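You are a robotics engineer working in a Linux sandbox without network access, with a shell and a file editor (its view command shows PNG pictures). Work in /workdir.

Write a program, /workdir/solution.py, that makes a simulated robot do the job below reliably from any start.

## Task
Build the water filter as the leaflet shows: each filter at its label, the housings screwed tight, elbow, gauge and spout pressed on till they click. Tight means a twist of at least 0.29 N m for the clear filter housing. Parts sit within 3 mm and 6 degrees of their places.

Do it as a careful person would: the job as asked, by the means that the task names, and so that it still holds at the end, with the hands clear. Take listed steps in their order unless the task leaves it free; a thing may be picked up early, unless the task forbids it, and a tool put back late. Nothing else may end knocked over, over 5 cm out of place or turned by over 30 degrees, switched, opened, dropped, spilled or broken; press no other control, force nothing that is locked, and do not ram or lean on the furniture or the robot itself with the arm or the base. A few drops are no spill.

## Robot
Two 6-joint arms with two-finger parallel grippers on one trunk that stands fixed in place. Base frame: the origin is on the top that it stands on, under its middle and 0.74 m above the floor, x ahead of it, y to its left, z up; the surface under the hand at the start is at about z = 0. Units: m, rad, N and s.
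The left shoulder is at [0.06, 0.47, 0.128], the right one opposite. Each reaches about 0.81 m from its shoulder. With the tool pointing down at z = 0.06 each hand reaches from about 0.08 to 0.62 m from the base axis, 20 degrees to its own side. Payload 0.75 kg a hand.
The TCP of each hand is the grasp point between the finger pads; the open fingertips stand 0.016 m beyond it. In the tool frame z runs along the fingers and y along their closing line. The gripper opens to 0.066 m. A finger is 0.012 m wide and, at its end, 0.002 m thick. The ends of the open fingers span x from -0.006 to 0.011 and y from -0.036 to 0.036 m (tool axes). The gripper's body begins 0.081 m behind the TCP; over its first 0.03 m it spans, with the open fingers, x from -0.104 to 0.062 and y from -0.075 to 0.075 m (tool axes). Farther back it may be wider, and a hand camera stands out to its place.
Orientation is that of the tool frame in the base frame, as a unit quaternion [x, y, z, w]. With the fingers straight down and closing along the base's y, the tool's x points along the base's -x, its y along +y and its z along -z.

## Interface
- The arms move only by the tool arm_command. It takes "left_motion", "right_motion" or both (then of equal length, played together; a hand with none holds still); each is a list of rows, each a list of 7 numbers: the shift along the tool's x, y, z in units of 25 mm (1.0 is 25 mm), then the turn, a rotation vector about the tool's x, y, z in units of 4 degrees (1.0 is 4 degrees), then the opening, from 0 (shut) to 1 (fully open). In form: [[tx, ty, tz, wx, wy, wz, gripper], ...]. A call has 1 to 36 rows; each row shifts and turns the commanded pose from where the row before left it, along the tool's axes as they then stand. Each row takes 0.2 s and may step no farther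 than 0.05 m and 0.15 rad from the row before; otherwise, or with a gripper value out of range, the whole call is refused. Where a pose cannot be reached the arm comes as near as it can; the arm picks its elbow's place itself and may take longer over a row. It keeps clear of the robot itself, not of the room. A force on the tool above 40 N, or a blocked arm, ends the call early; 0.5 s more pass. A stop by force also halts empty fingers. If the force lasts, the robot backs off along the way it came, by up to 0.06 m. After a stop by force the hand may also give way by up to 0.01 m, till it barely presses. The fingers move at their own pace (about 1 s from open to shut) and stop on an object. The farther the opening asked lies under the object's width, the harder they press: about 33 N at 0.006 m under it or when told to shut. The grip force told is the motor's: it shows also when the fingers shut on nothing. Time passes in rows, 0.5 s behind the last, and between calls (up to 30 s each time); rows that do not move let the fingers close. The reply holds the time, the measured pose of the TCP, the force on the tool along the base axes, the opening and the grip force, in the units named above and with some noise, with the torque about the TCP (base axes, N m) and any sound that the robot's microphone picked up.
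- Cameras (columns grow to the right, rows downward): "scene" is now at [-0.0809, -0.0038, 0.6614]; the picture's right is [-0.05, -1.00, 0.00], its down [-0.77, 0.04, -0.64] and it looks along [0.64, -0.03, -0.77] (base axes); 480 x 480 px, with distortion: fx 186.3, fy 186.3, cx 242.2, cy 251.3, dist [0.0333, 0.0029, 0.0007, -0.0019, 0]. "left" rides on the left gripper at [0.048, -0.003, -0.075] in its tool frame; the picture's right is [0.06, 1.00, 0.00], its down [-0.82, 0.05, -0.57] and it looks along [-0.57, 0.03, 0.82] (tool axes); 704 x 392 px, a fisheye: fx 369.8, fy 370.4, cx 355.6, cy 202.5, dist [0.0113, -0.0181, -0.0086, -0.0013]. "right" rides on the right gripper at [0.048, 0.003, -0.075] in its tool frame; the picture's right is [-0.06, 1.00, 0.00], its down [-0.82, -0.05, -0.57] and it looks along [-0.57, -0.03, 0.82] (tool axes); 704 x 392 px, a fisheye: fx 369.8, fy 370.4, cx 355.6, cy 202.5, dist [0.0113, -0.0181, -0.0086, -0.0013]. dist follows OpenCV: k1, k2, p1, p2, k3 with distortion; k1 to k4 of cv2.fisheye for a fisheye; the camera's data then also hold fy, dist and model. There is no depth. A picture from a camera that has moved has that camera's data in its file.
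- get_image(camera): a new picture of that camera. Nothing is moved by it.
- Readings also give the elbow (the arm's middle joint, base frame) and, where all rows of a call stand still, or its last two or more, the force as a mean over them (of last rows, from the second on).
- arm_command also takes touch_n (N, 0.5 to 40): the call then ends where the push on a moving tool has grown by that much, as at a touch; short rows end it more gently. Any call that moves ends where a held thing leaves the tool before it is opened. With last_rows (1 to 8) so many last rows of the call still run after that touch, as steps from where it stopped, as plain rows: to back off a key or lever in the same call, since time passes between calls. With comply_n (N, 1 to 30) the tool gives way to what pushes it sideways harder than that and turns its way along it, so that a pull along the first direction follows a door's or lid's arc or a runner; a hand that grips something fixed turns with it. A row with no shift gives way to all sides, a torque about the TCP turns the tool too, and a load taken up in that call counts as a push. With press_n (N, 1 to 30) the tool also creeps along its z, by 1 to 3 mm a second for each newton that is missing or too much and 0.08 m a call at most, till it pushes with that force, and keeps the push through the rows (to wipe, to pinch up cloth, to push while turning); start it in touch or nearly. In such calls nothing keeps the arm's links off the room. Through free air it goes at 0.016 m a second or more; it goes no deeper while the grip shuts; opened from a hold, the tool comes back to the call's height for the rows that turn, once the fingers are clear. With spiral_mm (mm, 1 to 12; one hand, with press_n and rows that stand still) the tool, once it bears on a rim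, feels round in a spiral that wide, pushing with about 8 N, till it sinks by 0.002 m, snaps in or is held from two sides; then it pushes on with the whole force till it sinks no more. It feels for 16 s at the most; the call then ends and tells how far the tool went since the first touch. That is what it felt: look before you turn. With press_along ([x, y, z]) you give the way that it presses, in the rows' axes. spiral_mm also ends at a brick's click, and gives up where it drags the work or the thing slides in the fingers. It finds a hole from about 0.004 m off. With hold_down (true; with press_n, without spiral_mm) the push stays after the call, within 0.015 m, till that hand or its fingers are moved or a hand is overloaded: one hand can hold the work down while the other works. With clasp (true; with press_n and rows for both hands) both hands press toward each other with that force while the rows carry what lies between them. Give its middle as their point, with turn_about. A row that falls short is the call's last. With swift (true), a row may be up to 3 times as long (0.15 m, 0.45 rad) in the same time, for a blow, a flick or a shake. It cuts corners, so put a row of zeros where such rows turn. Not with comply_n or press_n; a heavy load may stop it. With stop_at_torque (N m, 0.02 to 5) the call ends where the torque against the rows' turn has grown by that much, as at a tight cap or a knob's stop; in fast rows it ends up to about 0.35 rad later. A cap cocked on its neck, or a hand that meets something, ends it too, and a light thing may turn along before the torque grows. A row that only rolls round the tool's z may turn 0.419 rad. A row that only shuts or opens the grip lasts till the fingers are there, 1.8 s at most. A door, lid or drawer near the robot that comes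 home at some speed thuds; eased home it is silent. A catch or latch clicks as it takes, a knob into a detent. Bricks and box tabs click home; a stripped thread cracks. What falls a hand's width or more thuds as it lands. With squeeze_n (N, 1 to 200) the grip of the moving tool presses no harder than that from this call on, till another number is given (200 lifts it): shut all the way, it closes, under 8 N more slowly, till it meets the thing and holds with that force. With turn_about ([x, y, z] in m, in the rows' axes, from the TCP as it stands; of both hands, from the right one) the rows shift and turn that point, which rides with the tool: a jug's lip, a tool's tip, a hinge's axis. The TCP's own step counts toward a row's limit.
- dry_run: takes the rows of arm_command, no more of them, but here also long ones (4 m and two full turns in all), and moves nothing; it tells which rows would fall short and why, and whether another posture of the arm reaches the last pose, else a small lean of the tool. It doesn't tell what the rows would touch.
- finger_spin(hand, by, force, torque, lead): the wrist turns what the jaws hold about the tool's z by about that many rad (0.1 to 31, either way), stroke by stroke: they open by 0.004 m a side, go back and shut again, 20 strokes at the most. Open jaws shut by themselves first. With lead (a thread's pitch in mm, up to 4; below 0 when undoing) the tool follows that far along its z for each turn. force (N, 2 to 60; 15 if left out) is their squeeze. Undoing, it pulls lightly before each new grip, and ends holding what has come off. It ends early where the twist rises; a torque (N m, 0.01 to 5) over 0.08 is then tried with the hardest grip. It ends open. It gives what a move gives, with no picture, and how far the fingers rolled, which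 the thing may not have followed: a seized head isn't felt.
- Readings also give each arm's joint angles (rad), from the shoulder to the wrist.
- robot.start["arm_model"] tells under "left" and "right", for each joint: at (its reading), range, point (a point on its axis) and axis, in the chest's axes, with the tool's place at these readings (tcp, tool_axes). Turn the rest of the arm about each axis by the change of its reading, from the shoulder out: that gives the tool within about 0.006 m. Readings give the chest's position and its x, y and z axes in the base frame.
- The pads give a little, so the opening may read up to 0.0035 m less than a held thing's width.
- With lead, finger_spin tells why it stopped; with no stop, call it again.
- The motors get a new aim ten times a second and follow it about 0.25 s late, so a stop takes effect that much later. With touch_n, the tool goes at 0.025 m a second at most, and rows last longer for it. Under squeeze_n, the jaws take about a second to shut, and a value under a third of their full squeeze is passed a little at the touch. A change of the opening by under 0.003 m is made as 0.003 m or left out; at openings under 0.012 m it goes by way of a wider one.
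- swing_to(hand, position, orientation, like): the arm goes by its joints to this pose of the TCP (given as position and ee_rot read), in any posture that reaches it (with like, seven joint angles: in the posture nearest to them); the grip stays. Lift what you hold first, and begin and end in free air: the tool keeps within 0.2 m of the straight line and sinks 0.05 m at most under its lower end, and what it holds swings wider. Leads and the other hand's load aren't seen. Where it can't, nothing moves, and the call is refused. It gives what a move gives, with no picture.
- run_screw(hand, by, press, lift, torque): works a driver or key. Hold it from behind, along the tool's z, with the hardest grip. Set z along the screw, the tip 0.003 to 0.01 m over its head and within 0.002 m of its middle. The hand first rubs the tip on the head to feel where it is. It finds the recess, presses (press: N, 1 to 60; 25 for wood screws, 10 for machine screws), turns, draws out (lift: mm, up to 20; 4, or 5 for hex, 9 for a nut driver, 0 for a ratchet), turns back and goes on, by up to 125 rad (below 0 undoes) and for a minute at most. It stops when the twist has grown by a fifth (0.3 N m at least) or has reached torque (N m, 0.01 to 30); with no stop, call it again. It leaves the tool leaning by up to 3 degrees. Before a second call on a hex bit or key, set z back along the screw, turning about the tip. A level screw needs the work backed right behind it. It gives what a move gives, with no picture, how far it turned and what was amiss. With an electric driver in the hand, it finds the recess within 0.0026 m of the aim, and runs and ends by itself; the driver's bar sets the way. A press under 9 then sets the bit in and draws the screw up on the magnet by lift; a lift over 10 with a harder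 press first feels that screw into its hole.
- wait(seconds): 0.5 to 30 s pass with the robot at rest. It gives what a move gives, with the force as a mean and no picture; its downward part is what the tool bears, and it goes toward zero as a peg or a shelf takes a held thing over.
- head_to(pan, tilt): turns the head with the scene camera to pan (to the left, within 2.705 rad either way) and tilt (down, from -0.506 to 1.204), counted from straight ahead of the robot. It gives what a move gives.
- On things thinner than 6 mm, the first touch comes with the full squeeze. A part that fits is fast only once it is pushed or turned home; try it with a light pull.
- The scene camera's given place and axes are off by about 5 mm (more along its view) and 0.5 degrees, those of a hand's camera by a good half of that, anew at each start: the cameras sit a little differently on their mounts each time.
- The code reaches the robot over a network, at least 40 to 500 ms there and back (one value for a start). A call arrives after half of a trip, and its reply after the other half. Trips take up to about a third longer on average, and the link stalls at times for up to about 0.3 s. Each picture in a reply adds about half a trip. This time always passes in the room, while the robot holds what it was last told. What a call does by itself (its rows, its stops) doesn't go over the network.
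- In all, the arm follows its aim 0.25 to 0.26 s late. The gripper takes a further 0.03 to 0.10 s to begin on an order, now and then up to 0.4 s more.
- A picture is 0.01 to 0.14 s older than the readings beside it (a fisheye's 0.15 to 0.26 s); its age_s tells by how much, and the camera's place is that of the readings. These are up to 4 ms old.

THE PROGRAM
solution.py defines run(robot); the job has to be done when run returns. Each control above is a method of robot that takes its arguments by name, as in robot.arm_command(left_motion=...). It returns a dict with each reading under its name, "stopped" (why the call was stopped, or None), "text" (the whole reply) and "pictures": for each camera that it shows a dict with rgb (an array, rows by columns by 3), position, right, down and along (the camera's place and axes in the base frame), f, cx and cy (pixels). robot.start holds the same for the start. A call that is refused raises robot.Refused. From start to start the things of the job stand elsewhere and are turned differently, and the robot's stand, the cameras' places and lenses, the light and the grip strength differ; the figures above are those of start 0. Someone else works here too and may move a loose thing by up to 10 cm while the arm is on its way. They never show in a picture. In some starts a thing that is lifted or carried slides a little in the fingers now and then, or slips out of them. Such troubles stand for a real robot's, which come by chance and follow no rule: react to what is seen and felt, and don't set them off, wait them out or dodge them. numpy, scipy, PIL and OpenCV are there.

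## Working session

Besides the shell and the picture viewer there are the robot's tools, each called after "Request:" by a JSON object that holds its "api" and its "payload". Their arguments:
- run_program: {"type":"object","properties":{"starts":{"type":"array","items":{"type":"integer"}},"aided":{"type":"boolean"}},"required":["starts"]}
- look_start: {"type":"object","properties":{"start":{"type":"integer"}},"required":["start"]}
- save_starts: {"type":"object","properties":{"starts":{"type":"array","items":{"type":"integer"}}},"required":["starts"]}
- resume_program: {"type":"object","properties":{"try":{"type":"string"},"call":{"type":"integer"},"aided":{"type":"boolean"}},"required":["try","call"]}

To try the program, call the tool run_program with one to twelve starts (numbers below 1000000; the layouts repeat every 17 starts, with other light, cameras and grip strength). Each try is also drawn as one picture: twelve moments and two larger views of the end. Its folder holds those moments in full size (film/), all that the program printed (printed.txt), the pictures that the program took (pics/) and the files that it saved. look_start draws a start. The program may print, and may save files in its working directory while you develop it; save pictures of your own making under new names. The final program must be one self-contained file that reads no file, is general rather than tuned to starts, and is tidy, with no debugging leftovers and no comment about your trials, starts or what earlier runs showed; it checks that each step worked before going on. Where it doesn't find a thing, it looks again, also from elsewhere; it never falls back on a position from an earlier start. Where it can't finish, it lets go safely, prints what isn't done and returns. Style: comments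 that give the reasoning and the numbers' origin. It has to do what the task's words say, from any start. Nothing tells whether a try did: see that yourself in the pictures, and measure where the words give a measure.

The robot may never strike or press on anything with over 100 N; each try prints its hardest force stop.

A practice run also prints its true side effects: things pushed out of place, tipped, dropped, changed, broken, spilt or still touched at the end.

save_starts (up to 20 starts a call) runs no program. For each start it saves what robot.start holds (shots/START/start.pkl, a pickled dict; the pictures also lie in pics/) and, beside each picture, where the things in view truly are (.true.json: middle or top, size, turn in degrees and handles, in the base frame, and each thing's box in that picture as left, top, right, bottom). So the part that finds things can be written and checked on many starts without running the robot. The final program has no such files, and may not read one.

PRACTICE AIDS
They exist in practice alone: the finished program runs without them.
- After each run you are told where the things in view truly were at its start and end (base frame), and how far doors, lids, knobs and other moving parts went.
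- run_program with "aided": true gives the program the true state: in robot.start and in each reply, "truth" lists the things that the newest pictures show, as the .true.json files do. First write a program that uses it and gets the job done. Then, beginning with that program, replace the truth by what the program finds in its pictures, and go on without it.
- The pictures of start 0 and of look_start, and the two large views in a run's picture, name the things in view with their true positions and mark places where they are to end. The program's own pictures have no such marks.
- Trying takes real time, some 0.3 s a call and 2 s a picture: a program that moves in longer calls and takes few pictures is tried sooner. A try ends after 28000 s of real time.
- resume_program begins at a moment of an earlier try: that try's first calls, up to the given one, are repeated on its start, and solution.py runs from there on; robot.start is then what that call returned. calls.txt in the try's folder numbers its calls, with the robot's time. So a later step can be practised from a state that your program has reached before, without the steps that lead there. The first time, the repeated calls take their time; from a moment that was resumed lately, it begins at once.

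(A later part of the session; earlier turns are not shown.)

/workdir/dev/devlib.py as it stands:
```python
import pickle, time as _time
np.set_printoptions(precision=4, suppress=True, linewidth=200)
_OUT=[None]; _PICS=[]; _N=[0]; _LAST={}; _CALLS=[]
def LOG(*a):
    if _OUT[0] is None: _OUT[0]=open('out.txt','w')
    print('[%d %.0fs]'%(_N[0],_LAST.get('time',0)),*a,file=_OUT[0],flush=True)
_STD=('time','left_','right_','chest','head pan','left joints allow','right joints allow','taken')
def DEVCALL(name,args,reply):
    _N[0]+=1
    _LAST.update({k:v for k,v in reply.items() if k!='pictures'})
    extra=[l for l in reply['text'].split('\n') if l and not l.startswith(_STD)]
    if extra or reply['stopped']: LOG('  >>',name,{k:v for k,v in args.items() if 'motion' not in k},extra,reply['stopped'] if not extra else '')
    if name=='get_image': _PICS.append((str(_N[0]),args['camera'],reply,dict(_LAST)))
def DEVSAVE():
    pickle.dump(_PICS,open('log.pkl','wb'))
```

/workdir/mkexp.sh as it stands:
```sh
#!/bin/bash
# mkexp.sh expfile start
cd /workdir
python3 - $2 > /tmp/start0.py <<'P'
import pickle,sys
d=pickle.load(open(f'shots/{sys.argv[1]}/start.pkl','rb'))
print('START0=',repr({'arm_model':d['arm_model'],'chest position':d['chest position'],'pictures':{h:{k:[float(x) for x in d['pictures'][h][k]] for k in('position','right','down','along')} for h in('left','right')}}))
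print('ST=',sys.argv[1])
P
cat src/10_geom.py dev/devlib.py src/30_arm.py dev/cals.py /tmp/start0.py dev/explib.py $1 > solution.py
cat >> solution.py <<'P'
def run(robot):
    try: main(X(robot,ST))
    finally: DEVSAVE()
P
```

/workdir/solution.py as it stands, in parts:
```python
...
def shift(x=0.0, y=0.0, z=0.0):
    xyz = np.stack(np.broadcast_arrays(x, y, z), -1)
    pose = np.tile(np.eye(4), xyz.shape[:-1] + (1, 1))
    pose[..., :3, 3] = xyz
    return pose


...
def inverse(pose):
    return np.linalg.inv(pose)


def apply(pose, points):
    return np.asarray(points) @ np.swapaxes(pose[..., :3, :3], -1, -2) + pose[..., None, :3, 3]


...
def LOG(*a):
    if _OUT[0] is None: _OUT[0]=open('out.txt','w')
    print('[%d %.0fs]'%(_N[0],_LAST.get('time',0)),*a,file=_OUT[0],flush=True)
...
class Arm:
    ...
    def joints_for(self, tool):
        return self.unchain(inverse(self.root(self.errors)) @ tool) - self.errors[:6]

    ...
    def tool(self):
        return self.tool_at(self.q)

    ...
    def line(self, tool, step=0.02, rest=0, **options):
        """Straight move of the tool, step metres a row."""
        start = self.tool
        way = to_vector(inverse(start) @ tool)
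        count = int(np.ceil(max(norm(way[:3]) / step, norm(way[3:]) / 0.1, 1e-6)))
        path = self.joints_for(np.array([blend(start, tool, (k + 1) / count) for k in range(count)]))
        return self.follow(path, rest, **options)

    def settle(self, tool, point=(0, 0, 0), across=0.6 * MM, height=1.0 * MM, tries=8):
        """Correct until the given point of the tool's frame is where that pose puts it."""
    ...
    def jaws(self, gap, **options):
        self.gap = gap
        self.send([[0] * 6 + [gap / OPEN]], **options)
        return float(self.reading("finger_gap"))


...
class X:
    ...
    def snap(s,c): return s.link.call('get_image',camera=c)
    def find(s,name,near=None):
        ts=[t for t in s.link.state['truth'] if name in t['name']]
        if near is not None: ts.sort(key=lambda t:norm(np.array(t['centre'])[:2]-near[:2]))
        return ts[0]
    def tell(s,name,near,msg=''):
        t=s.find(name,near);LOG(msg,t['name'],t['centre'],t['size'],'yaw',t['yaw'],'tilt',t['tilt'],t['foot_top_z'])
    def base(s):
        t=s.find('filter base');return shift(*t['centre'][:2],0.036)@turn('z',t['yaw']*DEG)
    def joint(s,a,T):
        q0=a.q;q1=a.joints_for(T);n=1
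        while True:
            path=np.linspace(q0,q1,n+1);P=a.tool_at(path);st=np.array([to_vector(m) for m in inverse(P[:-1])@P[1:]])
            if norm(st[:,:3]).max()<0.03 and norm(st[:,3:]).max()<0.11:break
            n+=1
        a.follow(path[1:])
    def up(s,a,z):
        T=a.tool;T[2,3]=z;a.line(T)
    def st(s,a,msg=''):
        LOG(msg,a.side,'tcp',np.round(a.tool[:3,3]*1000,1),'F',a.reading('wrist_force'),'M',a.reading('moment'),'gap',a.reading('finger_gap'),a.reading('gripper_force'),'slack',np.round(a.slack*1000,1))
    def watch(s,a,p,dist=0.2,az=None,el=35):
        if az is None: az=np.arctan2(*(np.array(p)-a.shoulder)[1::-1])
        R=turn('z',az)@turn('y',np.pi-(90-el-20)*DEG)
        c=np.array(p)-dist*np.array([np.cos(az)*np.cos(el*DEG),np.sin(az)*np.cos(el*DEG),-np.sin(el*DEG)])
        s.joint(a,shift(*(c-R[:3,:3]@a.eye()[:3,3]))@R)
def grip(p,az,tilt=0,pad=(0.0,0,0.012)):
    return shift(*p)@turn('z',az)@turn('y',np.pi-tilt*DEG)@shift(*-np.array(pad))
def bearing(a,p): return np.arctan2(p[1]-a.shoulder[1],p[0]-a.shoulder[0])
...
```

```bash
cd /workdir; cat dev/vis0.py dev/fit0.py dev/pre.py dev/mont.py dev/crop.py dev/a5.py; cat summ.py; python3 summ.py 11 2>/dev/null | head -40
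```

```text
from kin import *
import cv2
from PIL import Image
from scipy.ndimage import map_coordinates
from scipy.optimize import least_squares
def Rz(a): return rod(np.array([0,0,a*1.]))
class Cam:
    def __init__(s,p):
        s.p=np.array(p['position'],float); s.R=Rot.from_matrix(np.array([p['right'],p['down'],p['along']]).T).as_matrix()
        s.f=np.array([p['f'],p['fy']]);s.c=np.array([p['cx'],p['cy']]);s.d=np.array(p['dist']);s.fish=p['model']=='fisheye';s.rgb=p['rgb']
    def proj(s,P,p=None,R=None):
        X=(np.asarray(P)-(s.p if p is None else p))@(s.R if R is None else R)
        if s.fish:
            r=np.hypot(X[...,0],X[...,1])+1e-12;t=np.arctan2(r,X[...,2]);t2=np.minimum(t,1.25)**2
            td=t*(1+t2*(s.d[0]+t2*(s.d[1]+t2*(s.d[2]+t2*s.d[3]))))
            return X[...,:2]*(td/r)[...,None]*s.f+s.c
        x=X[...,0]/X[...,2];y=X[...,1]/X[...,2];r2=x*x+y*y;k1,k2,p1,p2,k3=s.d
        g=1+r2*(k1+r2*(k2+r2*k3))
        return np.stack([x*g+2*p1*x*y+p2*(r2+2*x*x),y*g+p1*(r2+2*y*y)+2*p2*x*y],-1)*s.f+s.c
    def ray(s,uv):
        uv=np.asarray(uv,float);m=(uv-s.c)/s.f
        if s.fish:
            td=np.linalg.norm(m,axis=-1)+1e-12;t=td.copy()
            for i in range(12):
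                t2=np.minimum(t,1.25)**2;t=td/(1+t2*(s.d[0]+t2*(s.d[1]+t2*(s.d[2]+t2*s.d[3]))))
            v=np.concatenate([m*(np.sin(t)/td)[...,None],np.cos(t)[...,None]],-1)
        else:
            u=cv2.undistortPoints(m.reshape(-1,1,2),np.eye(3),s.d).reshape(m.shape)
            v=np.concatenate([u,np.ones(u.shape[:-1]+(1,))],-1)
        return v@s.R.T
    def at(s,uv,z):
        v=s.ray(uv);return s.p+v*((z-s.p[2])/v[...,2])[...,None]
    def rect(s,o,yaw,z,w,h,res):
        X,Y=np.meshgrid(np.arange(-w,w,res),-np.arange(-h,h,res))
        P=np.stack([X,Y,0*X+z],-1)@Rz(yaw).T+[o[0],o[1],0]
        uv=s.proj(P).astype(np.float32)
        return cv2.remap(s.rgb,uv[...,0],uv[...,1],cv2.INTER_CUBIC)
from vis0 import *
def masks(rgb):
    f=cv2.GaussianBlur(rgb.astype(np.float32),(0,0),0.8)
    r,g,b=f[...,0],f[...,1],f[...,2]
    bl=(b-r)/(b+r+20)
    mx=f.max(-1)
    M={}
    M['blue']=np.clip((bl-0.05)/0.15,0,1)
    M['white']=np.clip((bl+0.3)/0.1,0,1)*np.clip((f.min(-1)-70)/30,0,1)*(1-M['blue'])
    M['orange']=np.clip((-bl-0.22)/0.1,0,1)*np.clip((r-70)/30,0,1)
    M['dark']=np.clip((120-mx)/30,0,1)
    M['wood']=np.clip((-bl-0.18)/0.1,0,1)*np.clip((r-60)/20,0,1)
    return f,M
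def cyl(C,x,y,r,z0,z1,n,fr=None):
    """silhouette of upright cylinder: points, tangents (ccw seen from above)"""
    d=np.hypot(C[0]-x,C[1]-y);a0=np.arctan2(C[1]-y,C[0]-x)
    h=np.arccos(min(1,r/d))
    a=(np.arange(n)+.5)*2*np.pi/n-np.pi
    near=np.abs(a)<h if fr is None else fr
    P=np.c_[x+r*np.cos(a+a0),y+r*np.sin(a+a0),np.where(near,z0,z1)];T=np.c_[-np.sin(a+a0),np.cos(a+a0),0*a]
    zs=z0+(z1-z0)*np.array([.2,.4,.6,.8])
    for sg in(1,-1):
        P=np.vstack([P,np.c_[0*zs+x+r*np.cos(a0+sg*h),0*zs+y+r*np.sin(a0+sg*h),zs]]);T=np.vstack([T,np.tile([0,0,sg],(4,1))])
    ok=np.r_[np.ones(n,bool),np.full(8,d>1.5*r)]
    return P,T,ok,near
def poly(V,n):
    V=np.array(V,float);W=np.roll(V,-1,0);t=(np.arange(n)+1)/(n+1)
    return (V[:,None]+(W-V)[:,None]*t[None,:,None]).reshape(-1,3),np.repeat((W-V)/np.linalg.norm(W-V,axis=1)[:,None],n,0)
G0=dict(s1=-85,s2=5,s3=95,sy=15,sr=24,sh=18,inx=-168,iny=32,gx=-168,gy=-18,ox=170,oy=20,nr=5,nh=16,q2=-30,q3=60,qy=-35,qs=7,qo=6.5,rho=2,L=200,W=55)
def model(G,C,fr=None):
    g={k:v/1000 for k,v in G.items()};PS=[];TS=[];K=[];OK=[];FR=[]
    for i,(x,y,r,h,n) in enumerate([(g['s1'],g['sy'],g['sr'],g['sh'],40),(g['s2'],g['sy'],g['sr'],g['sh'],40),(g['s3'],g['sy'],g['sr'],g['sh'],40),(g['inx'],g['iny'],g['nr'],g['nh'],12),(g['gx'],g['gy'],g['nr'],g['nh'],12),(g['ox'],g['oy'],g['nr'],g['nh'],12)]):
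        P,T,ok,near=cyl(C,x,y,r,0,h,n,None if fr is None else fr[i]);PS.append(P);TS.append(T);OK.append(ok);K+=[0]*len(P);FR.append(near)
    for x,k,s in((g['q2'],1,g['qs']),(g['q3'],2,g['qo'])):
        y=g['qy'];P,T=poly([[x-s,y-s,0],[x+s,y-s,0],[x+s,y+s,0],[x-s,y+s,0]],4);PS.append(P);TS.append(T);OK.append(np.ones(16,bool));K+=[k]*16
    for n,half,ln,m in(((1,0),g['L'],.048,8),((-1,0),g['L'],.048,8),((0,1),g['W'],.19,30),((0,-1),g['W'],.19,30)):
        n=np.array([*n,0.]);t=np.array([-n[1],n[0],0]);rho=g['rho']
        a=C@n-(half-rho);b=C[2]+rho
        nn=(n*b-np.array([0,0,1])*a)/np.hypot(a,b)
        P=n*(half-rho)+[0,0,-rho]+rho*nn+np.linspace(-ln,ln,m)[:,None]*t
        PS.append(P);TS.append(np.tile(t,(m,1)));OK.append(np.full(m,a<-0.005));K+=[3]*m
    return np.vstack(PS),np.vstack(TS),np.array(K),np.concatenate(OK),FR
KINDS=[('blue','white'),('dark','white'),('orange','white'),('white','wood')]
def samp(img,uv): return cv2.remap(img,uv[...,0].astype(np.float32),uv[...,1].astype(np.float32),cv2.INTER_LINEAR)
def search(f,M,uv,nrm,K,R):
    s=np.arange(-R-3,R+3.01,0.5)
    U=uv[:,None]+nrm[:,None]*s[None,:,None]
    tg=np.c_[-nrm[:,1],nrm[:,0]][:,None]
    I=(samp(f,U)+samp(f,U+tg)+samp(f,U-tg))/3
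    I=I@np.array([.4,.45,.15])
    gr=np.abs(I[:,7:-5]-I[:,5:-7])
    sc=np.zeros_like(gr)
    for k,(a,b) in enumerate(KINDS):
        m=K==k
        if m.any(): sc[m]=samp(M[a],U[m])[:,:-12]*samp(M[b],U[m])[:,12:]
    tot=gr*sc;j=np.clip(tot.argmax(1),2,gr.shape[1]-3);i=np.arange(len(j))
    for _ in range(2): j=np.clip(j+np.stack([gr[i,j-1],gr[i,j],gr[i,j+1]]).argmax(0)-1,2,gr.shape[1]-3)
    a,b,c=gr[i,j-2],gr[i,j],gr[i,j+2]
    off=s[6:-6][j]+np.clip(0.5*(a-c)/np.minimum(a-2*b+c,-1e-6),-1,1)
    return off,(sc[i,j]>0.4)&(b>4)&(b>=a)&(b>=c)
def measure(c,f,M,G,p,R,rad):
    P,T,K,ok,fr=model(G,p)
    uv=c.proj(P,p,R);t=c.proj(P+T*1e-4,p,R)-uv;t/=np.linalg.norm(t,axis=1)[:,None]+1e-12
    n=np.c_[-t[:,1],t[:,0]]
    ok=ok&(uv[:,0]>6)&(uv[:,0]<697)&(uv[:,1]>6)&(uv[:,1]<385)
    off,good=search(f,M,uv,n,K,rad)
    return P,uv+n*off[:,None],n,ok&good,fr,uv,ok
def refine(c,f,M,G,p,R,rads=(14,8,4,3)):
    for rad in rads:
        P,m,n,ok,fr,_,_=measure(c,f,M,G,p,R,rad)
        if ok.sum()<10: return p,R,0,9,None
        fun=lambda x:np.r_[((c.proj(P[ok],p+x[:3]/1000,rod(x[3:]/300)@R)-m[ok])*n[ok]).sum(1),x*0.05]
        r=least_squares(fun,np.zeros(6),loss='cauchy',f_scale=rad/6)
        p=p+r.x[:3]/1000;R=rod(r.x[3:]/300)@R
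    e=r.fun[:-6]
    return p,R,(np.abs(e)<1).sum(),np.median(np.abs(e)),np.sqrt(np.diag(np.linalg.inv(r.jac.T@r.jac)))*0.5
def coarse(c,M,p,R):
    pts={'blue':[(x,15,14) for x in(-85,5,95)]+[(x+18*np.cos(a),15+18*np.sin(a),12) for x in(-85,5,95) for a in np.arange(6)]+[(-168,32,8),(-168,-18,8),(170,20,8)],
     'white':[(x,y,0) for x in np.arange(-190,191,20) for y in(-48,-22)]+[(x,y,0) for x in(-190,-140,-40,50,145,190) for y in(0,20,48)],'dark':[(-30,-35,0)]*4,'orange':[(60,-35,0)]*4}
    best=None
    d=np.stack(np.meshgrid(np.arange(-42,43,3),np.arange(-42,43,3),[0]),-1).reshape(-1,3)/1000
    for a in np.radians([-6,-4,-2,0,2,4,6]):
        sc=0
        for k,P in pts.items():
            Q=(np.array(P)/1000@Rz(a).T)[None]+d[:,None]
            sc=sc+samp(M[k],c.proj(Q,p,R)).sum(1)*(3 if k=='blue' else 1)
        i=sc.argmax()
        if best is None or sc[i]>best[0]: best=(sc[i],a,d[i])
    _,a,d=best
    return Rz(-a)@(p-d),Rz(-a)@R
if __name__=='__main__':
    res=[]
    for st in (11,15,6):
        L=pickle.load(open(f'../runs/005_start{st}/log.pkl','rb'))
        b=[t for t in L[0][2]['truth'] if t['name']=='filter base'][0]
        B=Rz(np.radians(b['yaw']));o=np.array([*b['centre'][:2],0.034])
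        for i in range(1,len(L)):
            c=Cam(L[i][2]['pictures'][L[i][1]]);f,M=masks(c.rgb)
            p,R=B.T@(c.p-o),B.T@c.R
            p,R=coarse(c,M,p,R)
            p,R,n,e,sd=refine(c,f,M,G0,p,R)
            res.append([st,i,p,R,n,e,sd])
    pickle.dump(res,open('res0.pkl','wb'))
    print([(r[4],round(r[5],2)) for r in res[:40]])
import sys,pickle;sys.path.insert(0,'/workdir/dev')
exec(open('/workdir/src/10_geom.py').read());exec(open('/workdir/src/30_arm.py').read());exec(open('/workdir/dev/cals.py').read())
from vis0 import Cam
from PIL import Image
np.set_printoptions(precision=4, suppress=True, linewidth=200)
class R_: pass
def arms(st):
    r=R_();r.start=pickle.load(open(f'/workdir/shots/{st}/start.pkl','rb'));A={}
    for h in('left','right'):
        A[h]=Arm(Link(r),h);A[h].errors=np.array(CALS[st,h])
    return A
def cam(A,l):
    h=l[1];p=l[2]['pictures'][h];c=Cam(p);a=A[h]
    q=a.unchain(camera_pose(p)@inverse(a.mount));c.tool=a.tool_at(q);T=c.tool@a.eye();c.p=T[:3,3];c.R=T[:3,:3];return c
def circ(c,r,n=60):
    a=np.arange(n)*2*np.pi/n;return np.array(c)+r*np.c_[np.cos(a),np.sin(a),0*a]
def zoom(c,P,box,k=3,gam=1):
    x0,y0,x1,y1=box
    im=cv2.resize(c.rgb[y0:y1,x0:x1],None,fx=k,fy=k,interpolation=cv2.INTER_CUBIC)
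    im=(255*(im/255.)**gam).astype(np.uint8)
    for u in c.proj(np.array(P)): cv2.circle(im,(int((u[0]-x0+.5)*k),int((u[1]-y0+.5)*k)),1,(0,255,0),-1)
    return im[::-1,::-1]
import sys,pickle,numpy as np,cv2
from PIL import Image
# usage: mont.py rundir idxs out [cols]
L=pickle.load(open(sys.argv[1]+'/log.pkl','rb'))
idx=eval(sys.argv[2]); cols=int(sys.argv[4]) if len(sys.argv)>4 else 2
ims=[]
for i in idx:
    l=L[i]; im=l[2]['pictures'][l[1]]['rgb']
    if l[1]=='scene': im=cv2.resize(im[140:140+196,64:64+352],(704,392),interpolation=cv2.INTER_CUBIC)
    else: im=im[::-1,::-1]
    im=np.ascontiguousarray(im); cv2.putText(im,f'{i} {l[0]}',(5,20),0,0.6,(255,255,0),1); ims.append(im)
while len(ims)%cols: ims.append(ims[0]*0)
Image.fromarray(np.vstack([np.hstack(ims[i:i+cols]) for i in range(0,len(ims),cols)])).save(sys.argv[3])
import sys,pickle,numpy as np,cv2
from PIL import Image
# crop.py rundir idxs x0,y0,x1,y1 (in the upright picture) scale cols
L=pickle.load(open(sys.argv[1]+'/log.pkl','rb'));x0,y0,x1,y1=eval(sys.argv[3]);k=float(sys.argv[4]);cols=int(sys.argv[5]);ims=[]
for i in eval(sys.argv[2]):
    l=L[i]; im=l[2]['pictures'][l[1]]['rgb']
    if l[1]!='scene': im=im[::-1,::-1]
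    im=cv2.resize(np.ascontiguousarray(im[y0:y1,x0:x1]),None,fx=k,fy=k,interpolation=cv2.INTER_CUBIC if k>=1 else cv2.INTER_AREA); cv2.putText(im,f'{i} {l[0]}',(5,20),0,0.6,(255,255,0),1); ims.append(im)
while len(ims)%cols: ims.append(ims[0]*0)
Image.fromarray(np.vstack([np.hstack(ims[i:i+cols]) for i in range(0,len(ims),cols)])).save('/tmp/a.png')
import sys;sys.path.insert(0,'.')
exec(open('../src/10_geom.py').read());exec(open('../src/30_arm.py').read())
import pickle
np.set_printoptions(precision=4, suppress=True, linewidth=200)
data=pickle.load(open('cal.pkl','rb'));out={}
class R: pass
for (st,h),D in data.items():
    r=R();r.start=pickle.load(open(f'../shots/{st}/start.pkl','rb'));a=Arm(Link(r),h)
    def T(p,R_): X=np.eye(4);X[:3,:3]=R_;X[:3,3]=p;return X
    D=[d for d in D if d['name']!='ret']
    Q=np.array([a.unchain(T(d['pc'],d['Rc'])@inverse(a.mount)) for d in D]);TT=np.array([T(d['pt'],d['Rt']) for d in D])
    print(np.abs(Q-np.array([d["q"] for d in D])*a.sign).max(0),np.abs(Q-np.array([d["q"] for d in D])*a.sign).mean(0),np.mean([a.chain(d["q"]*a.sign)[2][:3,3]-d["pm"] for d in D],0)*1000)
    pr=np.array([20,15,15,50,40,15,8,8,3,7,7,7,4,4,4,6,6,3])/1000
    def resid(x):
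        C=a.tool_at(Q,x)@a.eye(x);P=shift(z=0.2)
        return np.array([to_vector(m) for m in inverse(C@P)@TT@P])*1000
    s=least_squares(lambda y:np.r_[(resid(y*pr)/[.3,.3,.4,2,2,1]).ravel(),y],np.zeros(18),loss='soft_l1')
    out[st,h]=[round(float(v),5) for v in s.x*pr];print(st,h,resid(s.x*pr).std(0),np.round(s.x*pr*1000,1))
open('cals.py','w').write('CALS='+repr(out)+'\n')
for (st,h),D in data.items():
    r=R();r.start=pickle.load(open(f'../shots/{st}/start.pkl','rb'));a=Arm(Link(r),h)
    def tool(d):
        X=a.chain(d['q']*a.sign)[2];X[:3,3]=d['pm'];return X
    V=np.array([to_vector(inverse(a.mount)@inverse(tool(d))@T(d['pc'],d['Rc'])) for d in D])*1000
    print(V.mean(0),V.std(0),to_vector(a.mount))
import json,glob,pickle
for s in range(17):
    th={}
    L=[]
    for c in ['scene','left','right']:
        for t in json.load(open(f'shots/{s}/pics/000_{c}.true.json'))['things']:
            k=(t['name'],tuple(t['centre']))
            if k not in th: th[k]=t
    d=pickle.load(open(f'shots/{s}/start.pkl','rb'))
    print('== start',s,d['left_position'],d['right_position'],d['head pan, tilt'], d['chest position'])
    for t in th.values():
        print('  ',t['name'],t['centre'],t['size'],t['yaw'],t['tilt'],t['foot_top_z'],{k:v for k,v in t.items() if k not in('name','centre','size','yaw','tilt','foot_top_z','box')} or '')
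== start 0 [0.3414, 0.0872, 0.2272] [0.3117, -0.1653, 0.2284] [-0.047, 0.873] [-0.0001, -0.0001, 0.128]
   filter base [0.282, -0.078, 0.034] [0.4, 0.11, 0.068] -145.0 0 [0.0, 0.068] 
   sealing ring [0.284, 0.254, 0.014] [0.057, 0.057, 0.004] -90.0 0 [0.012, 0.016] 
   white sediment filter [0.384, -0.339, 0.054] [0.038, 0.038, 0.1] -82.0 0 [0.004, 0.104] 
   sealing ring [0.374, 0.254, 0.014] [0.057, 0.057, 0.004] -90.0 0 [0.012, 0.016] 
   black carbon filter [0.473, -0.326, 0.054] [0.038, 0.038, 0.1] -82.0 0 [0.004, 0.104] 
   sealing ring [0.464, 0.253, 0.014] [0.057, 0.057, 0.004] -90.0 0 [0.012, 0.016] 
   orange resin filter [0.309, -0.343, 0.054] [0.038, 0.038, 0.1] -122.0 0 [0.004, 0.104] 
   clear filter housing [0.285, 0.35, 0.065] [0.057, 0.057, 0.122] -90.0 0 [0.004, 0.126] 
   clear filter housing [0.375, 0.35, 0.065] [0.057, 0.057, 0.122] -90.0 0 [0.004, 0.126] 
   clear filter housing [0.465, 0.349, 0.065] [0.057, 0.057, 0.122] -90.0 0 [0.004, 0.126] 
   inlet elbow [0.303, -0.444, 0.022] [0.038, 0.022, 0.036] -82.0 0 [0.004, 0.04] 
   pressure gauge [0.368, -0.435, 0.022] [0.04, 0.04, 0.036] -82.0 0 [0.004, 0.04] 
   swan neck spout [0.494, -0.422, 0.098] [0.022, 0.087, 0.191] 98.0 3 [0.0, 0.195] 
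   grey tray [0.375, 0.302, 0.007] [0.22, 0.28, 0.013] -90.0 0 [0.0, 0.013] 
   grey tray [0.391, -0.387, 0.01] [0.2, 0.28, 0.02] -82.0 0 [0.0, 0.02] 
   water filter leaflet [0.623, -0.035, 0.133] [0.42, 0.193, 0.265] -90.0 0 [0.0, 0.265] 
== start 1 [0.365, 0.2023, 0.2281] [0.2621, -0.1202, 0.2288] [0.042, 1.021] [0.0001, 0.0001, 0.1277]
   filter base [0.343, 0.017, 0.034] [0.4, 0.11, 0.068] -69.0 0 [0.0, 0.068] 
   sealing ring [0.288, 0.307, 0.014] [0.057, 0.057, 0.004] -90.0 0 [0.012, 0.016] 
   white sediment filter [0.386, -0.282, 0.054] [0.038, 0.038, 0.1] -90.0 0 [0.004, 0.104] 
   sealing ring [0.378, 0.307, 0.014] [0.057, 0.057, 0.004] -90.0 0 [0.012, 0.016] 
   black carbon filter [0.476, -0.283, 0.054] [0.038, 0.038, 0.1] -90.0 0 [0.004, 0.104] 
   sealing ring [0.468, 0.307, 0.014] [0.057, 0.057, 0.004] -90.0 0 [0.012, 0.016] 
   orange resin filter [0.326, -0.252, 0.054] [0.038, 0.038, 0.1] 155.0 0 [0.004, 0.104] 
   clear filter housing [0.288, 0.403, 0.065] [0.057, 0.057, 0.122] -90.0 0 [0.004, 0.126] 
   clear filter housing [0.378, 0.403, 0.065] [0.057, 0.057, 0.122] -90.0 0 [0.004, 0.126] 
   clear filter housing [0.468, 0.403, 0.065] [0.057, 0.057, 0.122] -90.0 0 [0.004, 0.126] 
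   inlet elbow [0.291, -0.373, 0.022] [0.038, 0.022, 0.036] -90.0 0 [0.004, 0.04] 
   pressure gauge [0.356, -0.375, 0.022] [0.04, 0.04, 0.036] -90.0 0 [0.004, 0.04] 
   swan neck spout [0.483, -0.381, 0.098] [0.022, 0.087, 0.191] 90.0 3 [0.0, 0.195] 
   grey tray [0.378, 0.355, 0.007] [0.22, 0.28, 0.013] -90.0 0 [0.0, 0.013] 
   water filter leaflet [0.591, 0.009, 0.133] [0.42, 0.193, 0.265] -90.0 0 [0.0, 0.265] 
   grey tray [0.386, -0.33, 0.01] [0.2, 0.28, 0.02] -90.0 0 [0.0, 0.02] 
== start 2 [0.3235, 0.14, 0.2282] [0.3301, -0.1246, 0.2695] [0.073, 1.049] [0.0, 0.0003, 0.1279]
   filter base [0.295, -0.054, 0.034] [0.4, 0.11, 0.068] -13.0 0 [0.0, 0.068] 
   sealing ring [0.254, 0.307, 0.014] [0.057, 0.057, 0.004] -94.0 0 [0.012, 0.016] 
   white sediment filter [0.363, -0.263, 0.054] [0.038, 0.038, 0.1] 51.0 0 [0.004, 0.104] 
   sealing ring [0.344, 0.3, 0.014] [0.057, 0.057, 0.004] -94.0 0 [0.012, 0.016] 
   black carbon filter [0.475, -0.281, 0.054] [0.038, 0.038, 0.1] -89.0 0 [0.004, 0.104] 
```

View /workdir/start0/pics/000_scene.png

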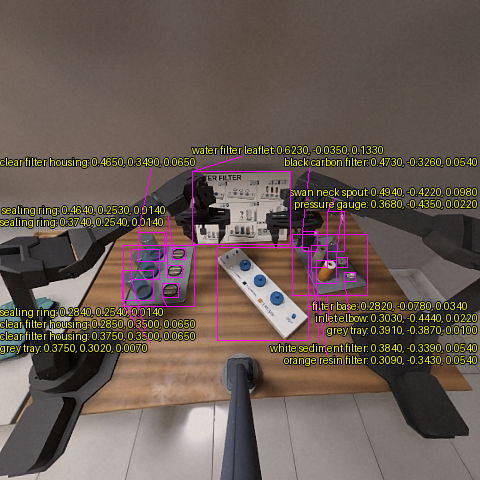

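```bash
cd /workdir; python3 -c "
import pickle
L=pickle.load(open('runs/004_start13/log.pkl','rb'))
for i,l in enumerate(L): print(i,l[0],l[1],end=' | ')
"; python3 summ.py | sed -n '/start 11 /,/start 12 /p'; cat runs/009_start11/out.txt | head -70; ls runs/009_start11
```

```text
0  left | 1  left | 2  left | 3  left | 4  left | 5  left | 6  left | 7  right | 8  right | 9  right | 10  right | 11  right | 12  right | 13  right | 14  right | 15  right | == start 11 [0.3244, 0.1376, 0.228] [0.3334, -0.1143, 0.228] [0.063, 0.953] [-0.0002, -0.0001, 0.128]
   filter base [0.272, 0.016, 0.034] [0.4, 0.11, 0.068] -61.0 0 [0.0, 0.068] 
   sealing ring [0.288, 0.307, 0.014] [0.057, 0.057, 0.004] -90.0 0 [0.012, 0.016] 
   white sediment filter [0.367, -0.265, 0.054] [0.038, 0.038, 0.1] -90.0 0 [0.004, 0.104] 
   sealing ring [0.378, 0.307, 0.014] [0.057, 0.057, 0.004] -90.0 0 [0.012, 0.016] 
   black carbon filter [0.457, -0.266, 0.054] [0.038, 0.038, 0.1] -90.0 0 [0.004, 0.104] 
   sealing ring [0.468, 0.307, 0.014] [0.057, 0.057, 0.004] -90.0 0 [0.012, 0.016] 
   orange resin filter [0.277, -0.265, 0.054] [0.038, 0.038, 0.1] -90.0 0 [0.004, 0.104] 
   clear filter housing [0.288, 0.403, 0.065] [0.057, 0.057, 0.122] -90.0 0 [0.004, 0.126] 
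   clear filter housing [0.378, 0.403, 0.065] [0.057, 0.057, 0.122] -90.0 0 [0.004, 0.126] 
   clear filter housing [0.468, 0.403, 0.065] [0.057, 0.057, 0.122] -90.0 0 [0.004, 0.126] 
   inlet elbow [0.272, -0.357, 0.022] [0.038, 0.022, 0.036] -90.0 0 [0.004, 0.04] 
   pressure gauge [0.337, -0.358, 0.022] [0.04, 0.04, 0.036] -90.0 0 [0.004, 0.04] 
   swan neck spout [0.464, -0.364, 0.098] [0.022, 0.087, 0.191] 90.0 3 [0.0, 0.195] 
   grey tray [0.367, -0.313, 0.01] [0.2, 0.28, 0.02] -90.0 0 [0.0, 0.02] 
   grey tray [0.378, 0.355, 0.007] [0.22, 0.28, 0.013] -90.0 0 [0.0, 0.013] 
   water filter leaflet [0.623, 0.015, 0.133] [0.42, 0.193, 0.265] -90.0 0 [0.0, 0.265] 
== start 12 [0.3337, 0.1129, 0.2276] [0.3166, -0.1562, 0.2622] [-0.028, 1.018] [0.0001, -0.0001, 0.128]
[6 14s] at ring left tcp [260.8 304.8  24.6] F [-0.2 -0.1  1.3] M [ 0.04  0.   -0.02] gap 0.0156 0.0 slack [-2.  10.  -1.   0.7 -3.5 -3.5]
[7 15s] closed left tcp [261.1 305.4  24.8] F [0.  0.6 2.3] M [0.04 0.1  0.06] gap 0.0045 32.7 slack [-2.  10.  -1.   0.7 -3.5 -3.5]
[8 15s]  sealing ring [0.288, 0.309, 0.014] [0.057, 0.057, 0.004] yaw -87.0 tilt 0 [0.012, 0.016]
[10 17s] lifted sealing ring [0.285, 0.312, 0.084] [0.057, 0.057, 0.004] yaw -87.0 tilt 0 [0.082, 0.087]
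[10 17s] expect [0.2841 0.31   0.0846]
[10 17s] hold [0.0035 0.0274 0.0113]
[12 22s]     settle 0 [ 2.9 -3.4  8.7]
[13 23s]     settle 1 [ 1.   0.6 -1.1]
[14 24s]     settle 2 [ 0.7  1.1 -1.3]
[15 24s]     settle 3 [-0.6  2.1 -0.6]
[16 25s]     settle 4 [-0.1 -0.4  0.2]
[18 25s] above sealing ring [0.239, 0.1, 0.06] [0.057, 0.057, 0.004] yaw -61.0 tilt 1 [0.058, 0.062]
[18 25s] expect [0.2388 0.1002 0.0593]
[21 28s] released sealing ring [0.239, 0.101, 0.045] [0.057, 0.057, 0.004] yaw -60.0 tilt 12 [0.034, 0.055]
[21 28s] socket [0.2389 0.1005 0.036 ]
[27 39s] at ring left tcp [380.1 279.3  25.1] F [ 0.3 -0.3  2.4] M [0.06 0.18 0.06] gap 0.0145 0.0 slack [ 2.  10.  -0.5  0.7 -3.5 -0. ]
[28 40s] closed left tcp [380.  279.8  24.5] F [-0.2  0.2  5.4] M [0.02 0.15 0.03] gap 0.0045 32.5 slack [ 2.  10.  -0.5  0.7 -3.5 -0. ]
[29 40s]  sealing ring [0.378, 0.305, 0.014] [0.057, 0.057, 0.004] yaw -91.0 tilt 0 [0.012, 0.016]
[31 42s] lifted sealing ring [0.374, 0.308, 0.081] [0.057, 0.057, 0.004] yaw -91.0 tilt 1 [0.078, 0.083]
[31 42s] expect [0.3743 0.3084 0.0806]
[31 42s] hold [0.0025 0.0261 0.0101]
[33 48s]     settle 0 [ 2.8 -3.   8.9]
[34 49s]     settle 1 [ 0.8 -0.3 -0.4]
[35 50s]     settle 2 [ 0.8 -0.3 -0.4]
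[36 50s]     settle 3 [ 0.3  0.3 -0.5]
[38 50s] above sealing ring [0.284, 0.023, 0.058] [0.057, 0.057, 0.004] yaw -154.0 tilt 1 [0.056, 0.06]
[38 50s] expect [0.2843 0.0221 0.0584]
[41 53s] released sealing ring [0.283, 0.022, 0.045] [0.057, 0.057, 0.004] yaw -155.0 tilt 16 [0.032, 0.059]
[41 53s] socket [0.2825 0.0218 0.036 ]
[47 65s] at ring left tcp [442.1 308.3  27.3] F [ 0.  -0.7  2.6] M [-0.03  0.11 -0.05] gap 0.0145 0.1 slack [ 2.  10.   2.5  0.7 -3.5 -1.5]
[48 66s] closed left tcp [442.3 308.5  26.9] F [ 0.7 -0.9  2.5] M [-0.05  0.09 -0.08] gap 0.0046 33.6 slack [ 2.  10.   2.5  0.7 -3.5 -1.5]
[49 66s]  sealing ring [0.469, 0.306, 0.014] [0.057, 0.057, 0.004] yaw -93.0 tilt 1 [0.012, 0.017]
[51 69s] lifted sealing ring [0.466, 0.308, 0.081] [0.057, 0.057, 0.004] yaw -93.0 tilt 1 [0.078, 0.083]
[51 69s] expect [0.4654 0.3098 0.0807]
[51 69s] hold [0.0025 0.0271 0.0128]
[53 76s]     settle 0 [ 4.4 -0.3  8.5]
[54 76s]     settle 1 [ 1.7  0.8 -0.4]
[55 77s]     settle 2 [ 1.2  1.  -0.7]
[56 78s]     settle 3 [ 1.   1.4 -0.8]
[57 79s]     settle 4 [-2.3 -1.4 -1.2]
[58 80s]     settle 5 [-2.  -1.7 -1.5]
[59 81s]     settle 6 [-2.2  0.  -2. ]
[60 82s]     settle 7 [-0.5  0.4 -1.4]
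[61 83s]     settle 8 [ 1.1 -0.  -0.7]
[63 83s] above sealing ring [0.327, -0.056, 0.059] [0.057, 0.057, 0.004] yaw -67.0 tilt 2 [0.056, 0.062]
[63 83s] expect [ 0.3274 -0.057   0.0584]
[66 85s] released sealing ring [0.326, -0.057, 0.045] [0.057, 0.057, 0.004] yaw -67.0 tilt 16 [0.035, 0.056]
[66 85s] socket [ 0.3261 -0.0569  0.036 ]
[73 96s] 0 30 [32.6 32.5 32.5 32.4 33.4] [33.4 -2.4  1.4 -4.1  1.2  7.5]
[78 102s] 0 8 [8.5 8.6 8.6 8.7 9. ] [ 9.  -1.8  0.7 -2.   1.1  0. ]
[81 105s] 0 3 [0.9 1.4 1.4] [ 1.4  0.8 -2.9  0.   3.1  2.3]
[86 110s] 0 -30 [-29.4 -29.1 -29.2 -29.3 -29.3] [-29.3  -1.9  -0.8   0.   -0.3  -3.3]
[91 116s] 0 -8 [-4.2 -4.3 -4.2 -3.7 -3.8] [-3.8 -1.2 -0.8 -0.   6.9  0.2]
[94 119s] 0 -3 [-3.1 -3.1 -3.1] [-3.1  1.8 -3.7  0.   2.9 -0.1]
[99 124s] 1 30 [14.6 14.7 16.8 16.8 16.6] [-0.3 16.6  1.4  0.  -3.  -0.3]
[104 130s] 1 8 [3.  3.2 4.9 4.9 4.6] [-1.1  4.6  2.8  2.  -4.5 -3.1]
[107 133s] 1 3 [-0.   0.7  1. ] [-0.4  1.   0.9 -0.  -1.8  1.6]
[112 138s] 1 -30 [-0.4 -0.7 -1.3 -2.7 -2.9] [-0.  -2.9 -0.4  0.   2.3 -0.1]
[117 144s] 1 -8 [-5.  -4.5 -5.3 -6.9 -6.9] [ 0.6 -6.9  0.3 -0.   1.7  0.6]
[120 147s] 1 -3 [-1.6 -1.9 -2.4] [-0.5 -2.4 -1.4  0.   1.8 -0.5]
[125 152s] 2 30 [30.6 28.9 29.1 29.6 31.2] [ 0.2 -6.8 31.2  0.  -3.4  0.2]
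[130 158s] 2 8 [0.9 2.  2.4 3.2 3. ] [-0.   0.1  3.   0.   1.9 -0.1]
[133 161s] 2 3 [2.2 2.1 1.9] [ 0.1 -1.5  1.9 -0.   2.6  0.1]
[138 166s] 2 -30 [-14.8 -14.9 -15.9 -17.6 -19.4] [  0.8  -0.4 -19.4   0.   -0.1   0.8]
[143 172s] 2 -8 [ -7.1  -8.1  -9.   -8.4 -10. ] [  0.   -1.6 -10.   -2.   -0.4   0. ]
[146 175s] 2 -3 [-2.4 -2.8 -3.7] [ 0.5 -0.2 -3.7 -0.  -1.1  0.5]
[151 180s] 3 30 [25. 27. 27. 27. 27.] [-0.1 -1.9  0.3 27.  -2.5  1. ]
[156 186s] 3 8 [14. 14. 14. 15. 15.] [-0.9  0.  -1.1 15.   1.1 -2. ]
[159 189s] 3 3 [ 0. -0. -0.] [ 0.4 -0.7 -0.4 -0.   1.   0.4]
[164 194s] 3 -30 [-26. -28. -28. -28. -28.] [ -0.6  -0.6  -0.1 -28.   -1.3  -0.6]
calls.txt
film
film.png
log.pkl
out.txt
pics
printed.txt
solution.py
```

```bash
cd /workdir; python3 dev/mont.py runs/004_start13 "[0,1,2,3,4,5]" /tmp/a.png 2;  python3 dev/mont.py runs/004_start13 "[8,9,10,11,12,13]" /tmp/b.png 2
```

```text
(no output)
```

View /tmp/a.png

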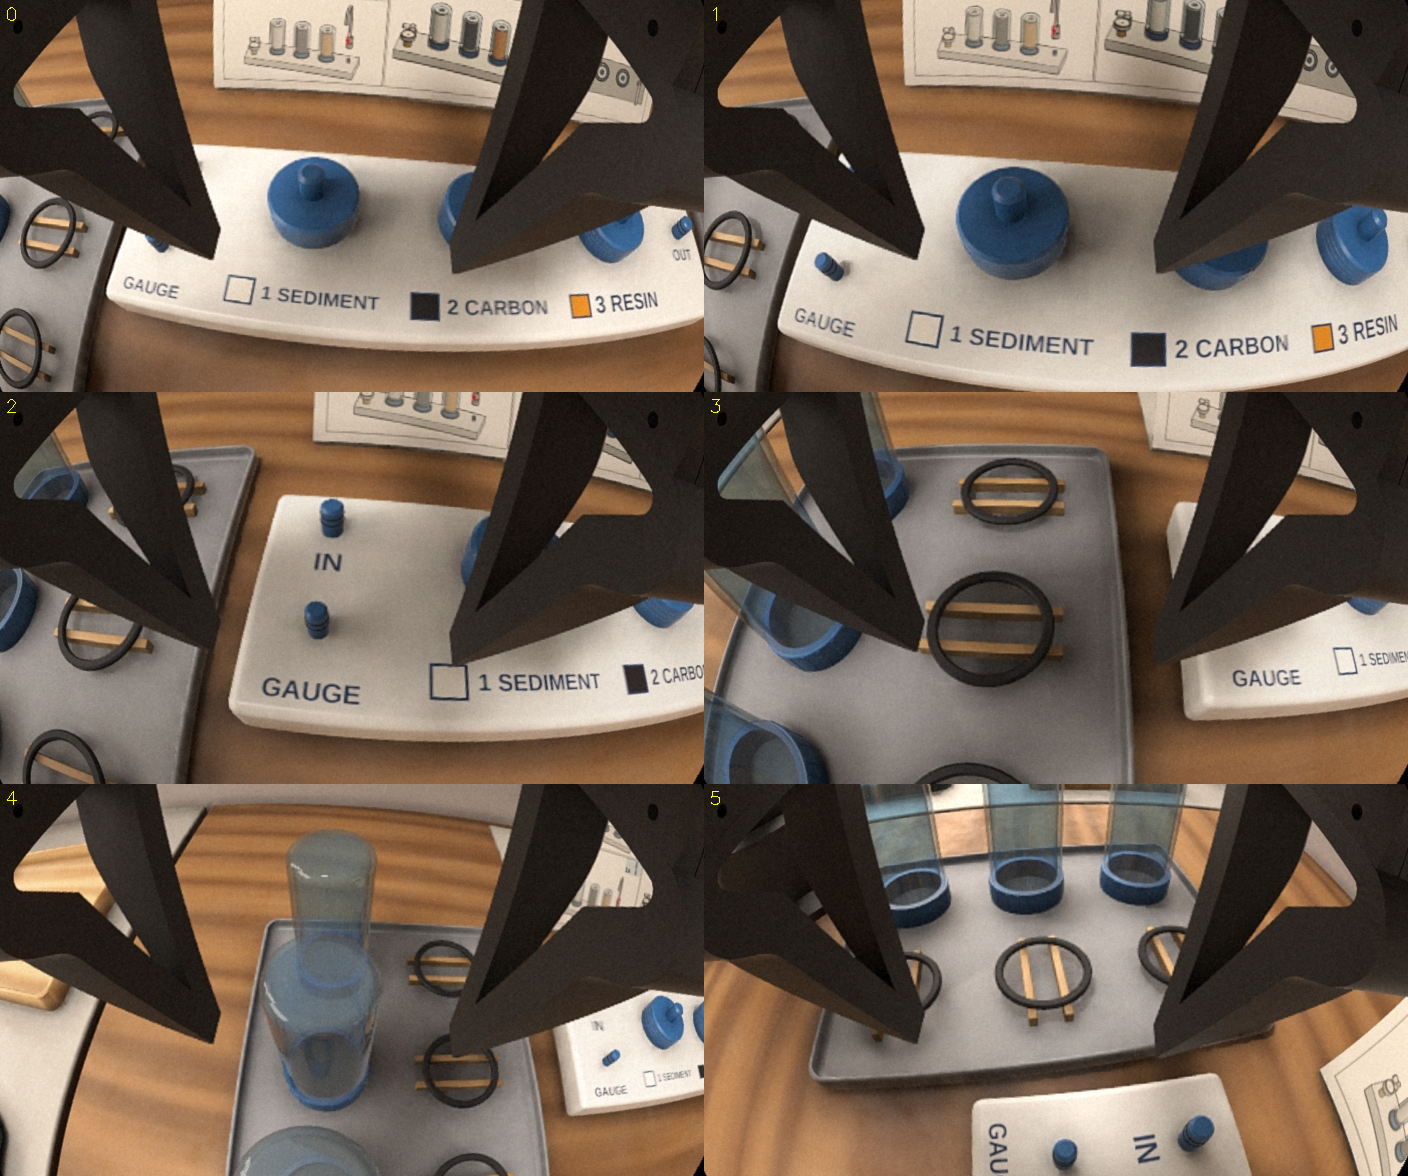

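View /tmp/b.png

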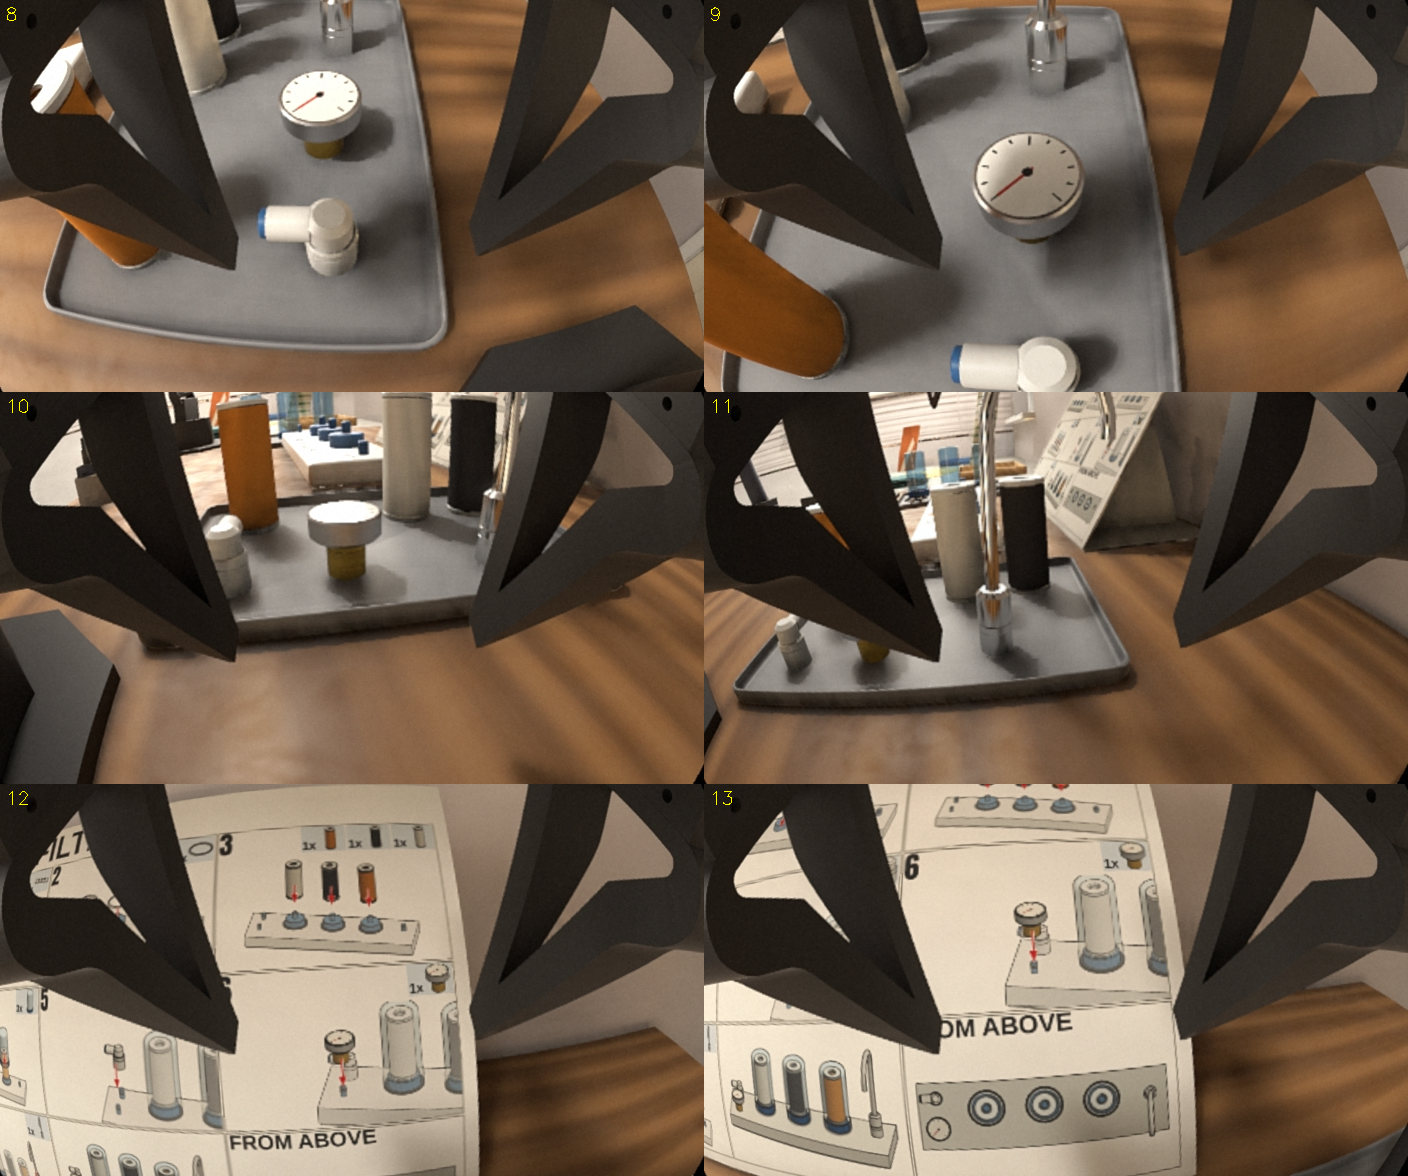

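```bash
cd /workdir; cat > dev/e3.py <<'E'
def main(x):
    L,R=x.L,x.R;x.snap('scene');B=x.base()
    for i in range(3):
        S=apply(B,[[-0.09+0.09*i,0.012,0]])[0]
        x.watch(R,S+[0,0,0.02],0.26,el=25)
        L.gap=0.0505;x.up(L,0.13)
        for az in(0,np.pi/2):
            G=grip(S+[0,0,0.004],bearing(L,S)+az,0,pad=(0.0025,0,0.015))
            x.joint(L,shift(z=0.05)@G);L.line(shift(z=0.026)@G,0.01,rest=3);L.settle(shift(z=0.021)@G,across=0.001,height=0.002);x.snap('left');x.snap('right');x.tell('ring',S,'before')
            L.line(shift(z=-0.004)@G,0.004,rest=3);x.st(L,'pushed');x.snap('left');x.snap('right');x.tell('ring',S,'pushed')
            L.line(shift(z=-0.012)@G,0.004,rest=3);x.st(L,'pushed more')
            L.line(shift(z=0.05)@G,0.01);x.snap('right');x.tell('ring',S,'after');LOG('socket',S)
    x.joint(L,grip([0.25,0.25,0.25],-1))
    for i,n in enumerate(('white','black','orange')):
        S=apply(B,[[-0.09+0.09*i,0.012,0]])[0]
        x.snap('scene');p=np.array(x.find(n)['centre'])
        x.watch(L,S+[0,0,0.02],0.24,el=20)
        T=grip(p+[0,0,0.028],0,0,(0.0025,0,0.012));R.gap=0.06
        x.up(R,0.2);x.joint(R,shift(z=0.12)@T);R.line(shift(z=0.045)@T,rest=4);x.snap('right')
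        R.line(T,0.008,rest=4);R.settle(T,across=0.001,height=0.002);x.st(R,'at filter')
        R.jaws(0);x.st(R,'closed');x.snap('right');x.tell(n,p)
        R.line(shift(z=0.13)@T,rest=3);x.snap('right');x.tell(n,p,'lifted')
        t=x.find(n,p);hold=inverse(R.tool)@shift(*t['centre']);LOG('hold',hold[:3,3])
        G=grip(S+[0,0,0.016+0.05],bearing(R,S),0,pad=hold[:3,3])
        LOG(R.joints_for(shift(z=0.06)@G))
        if np.isnan(R.joints_for(shift(z=0.04)@G)).any():
            R.line(T,0.01,rest=3);R.jaws(0.06);R.line(shift(z=0.1)@T)
            T=grip(p+[0,0,0.025],0,30,(0.0025,0,0.012));R.line(T@shift(z=-0.05),rest=3);R.line(T,0.008,rest=4);R.settle(T,across=0.001,height=0.002)
            R.jaws(0);x.st(R,'closed');x.snap('right');x.tell(n,p)
            R.line(shift(z=0.13)@T,rest=3);x.snap('right');x.tell(n,p,'lifted')
            t=x.find(n,p);hold=inverse(R.tool)@shift(*t['centre']);LOG('hold',hold[:3,3])
            G=grip(S+[0,0,0.016+0.05],bearing(R,S),30,pad=hold[:3,3])
        x.joint(R,shift(z=0.045)@G);R.line(shift(z=0.024)@G,0.01,rest=5);R.settle(shift(z=0.020)@G);x.snap('left');x.snap('right');x.tell(n,S,'above');LOG('expect',(R.tool@hold)[:3,3])
        for z in(0.012,0.006,0.0,-0.006,-0.015):
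            R.line(shift(z=z)@G,0.003,rest=3);x.st(R,z);x.snap('left');x.tell(n,S,z)
        R.jaws(0.06);R.line(G@shift(z=-0.04));x.snap('left');x.tell(n,S,'released');LOG('socket',S)
        x.joint(R,grip([0.25,-0.2,0.25],1))
E
./mkexp.sh dev/e3.py 11 && python3 -m py_compile solution.py && echo ok
```

```text
ok
```

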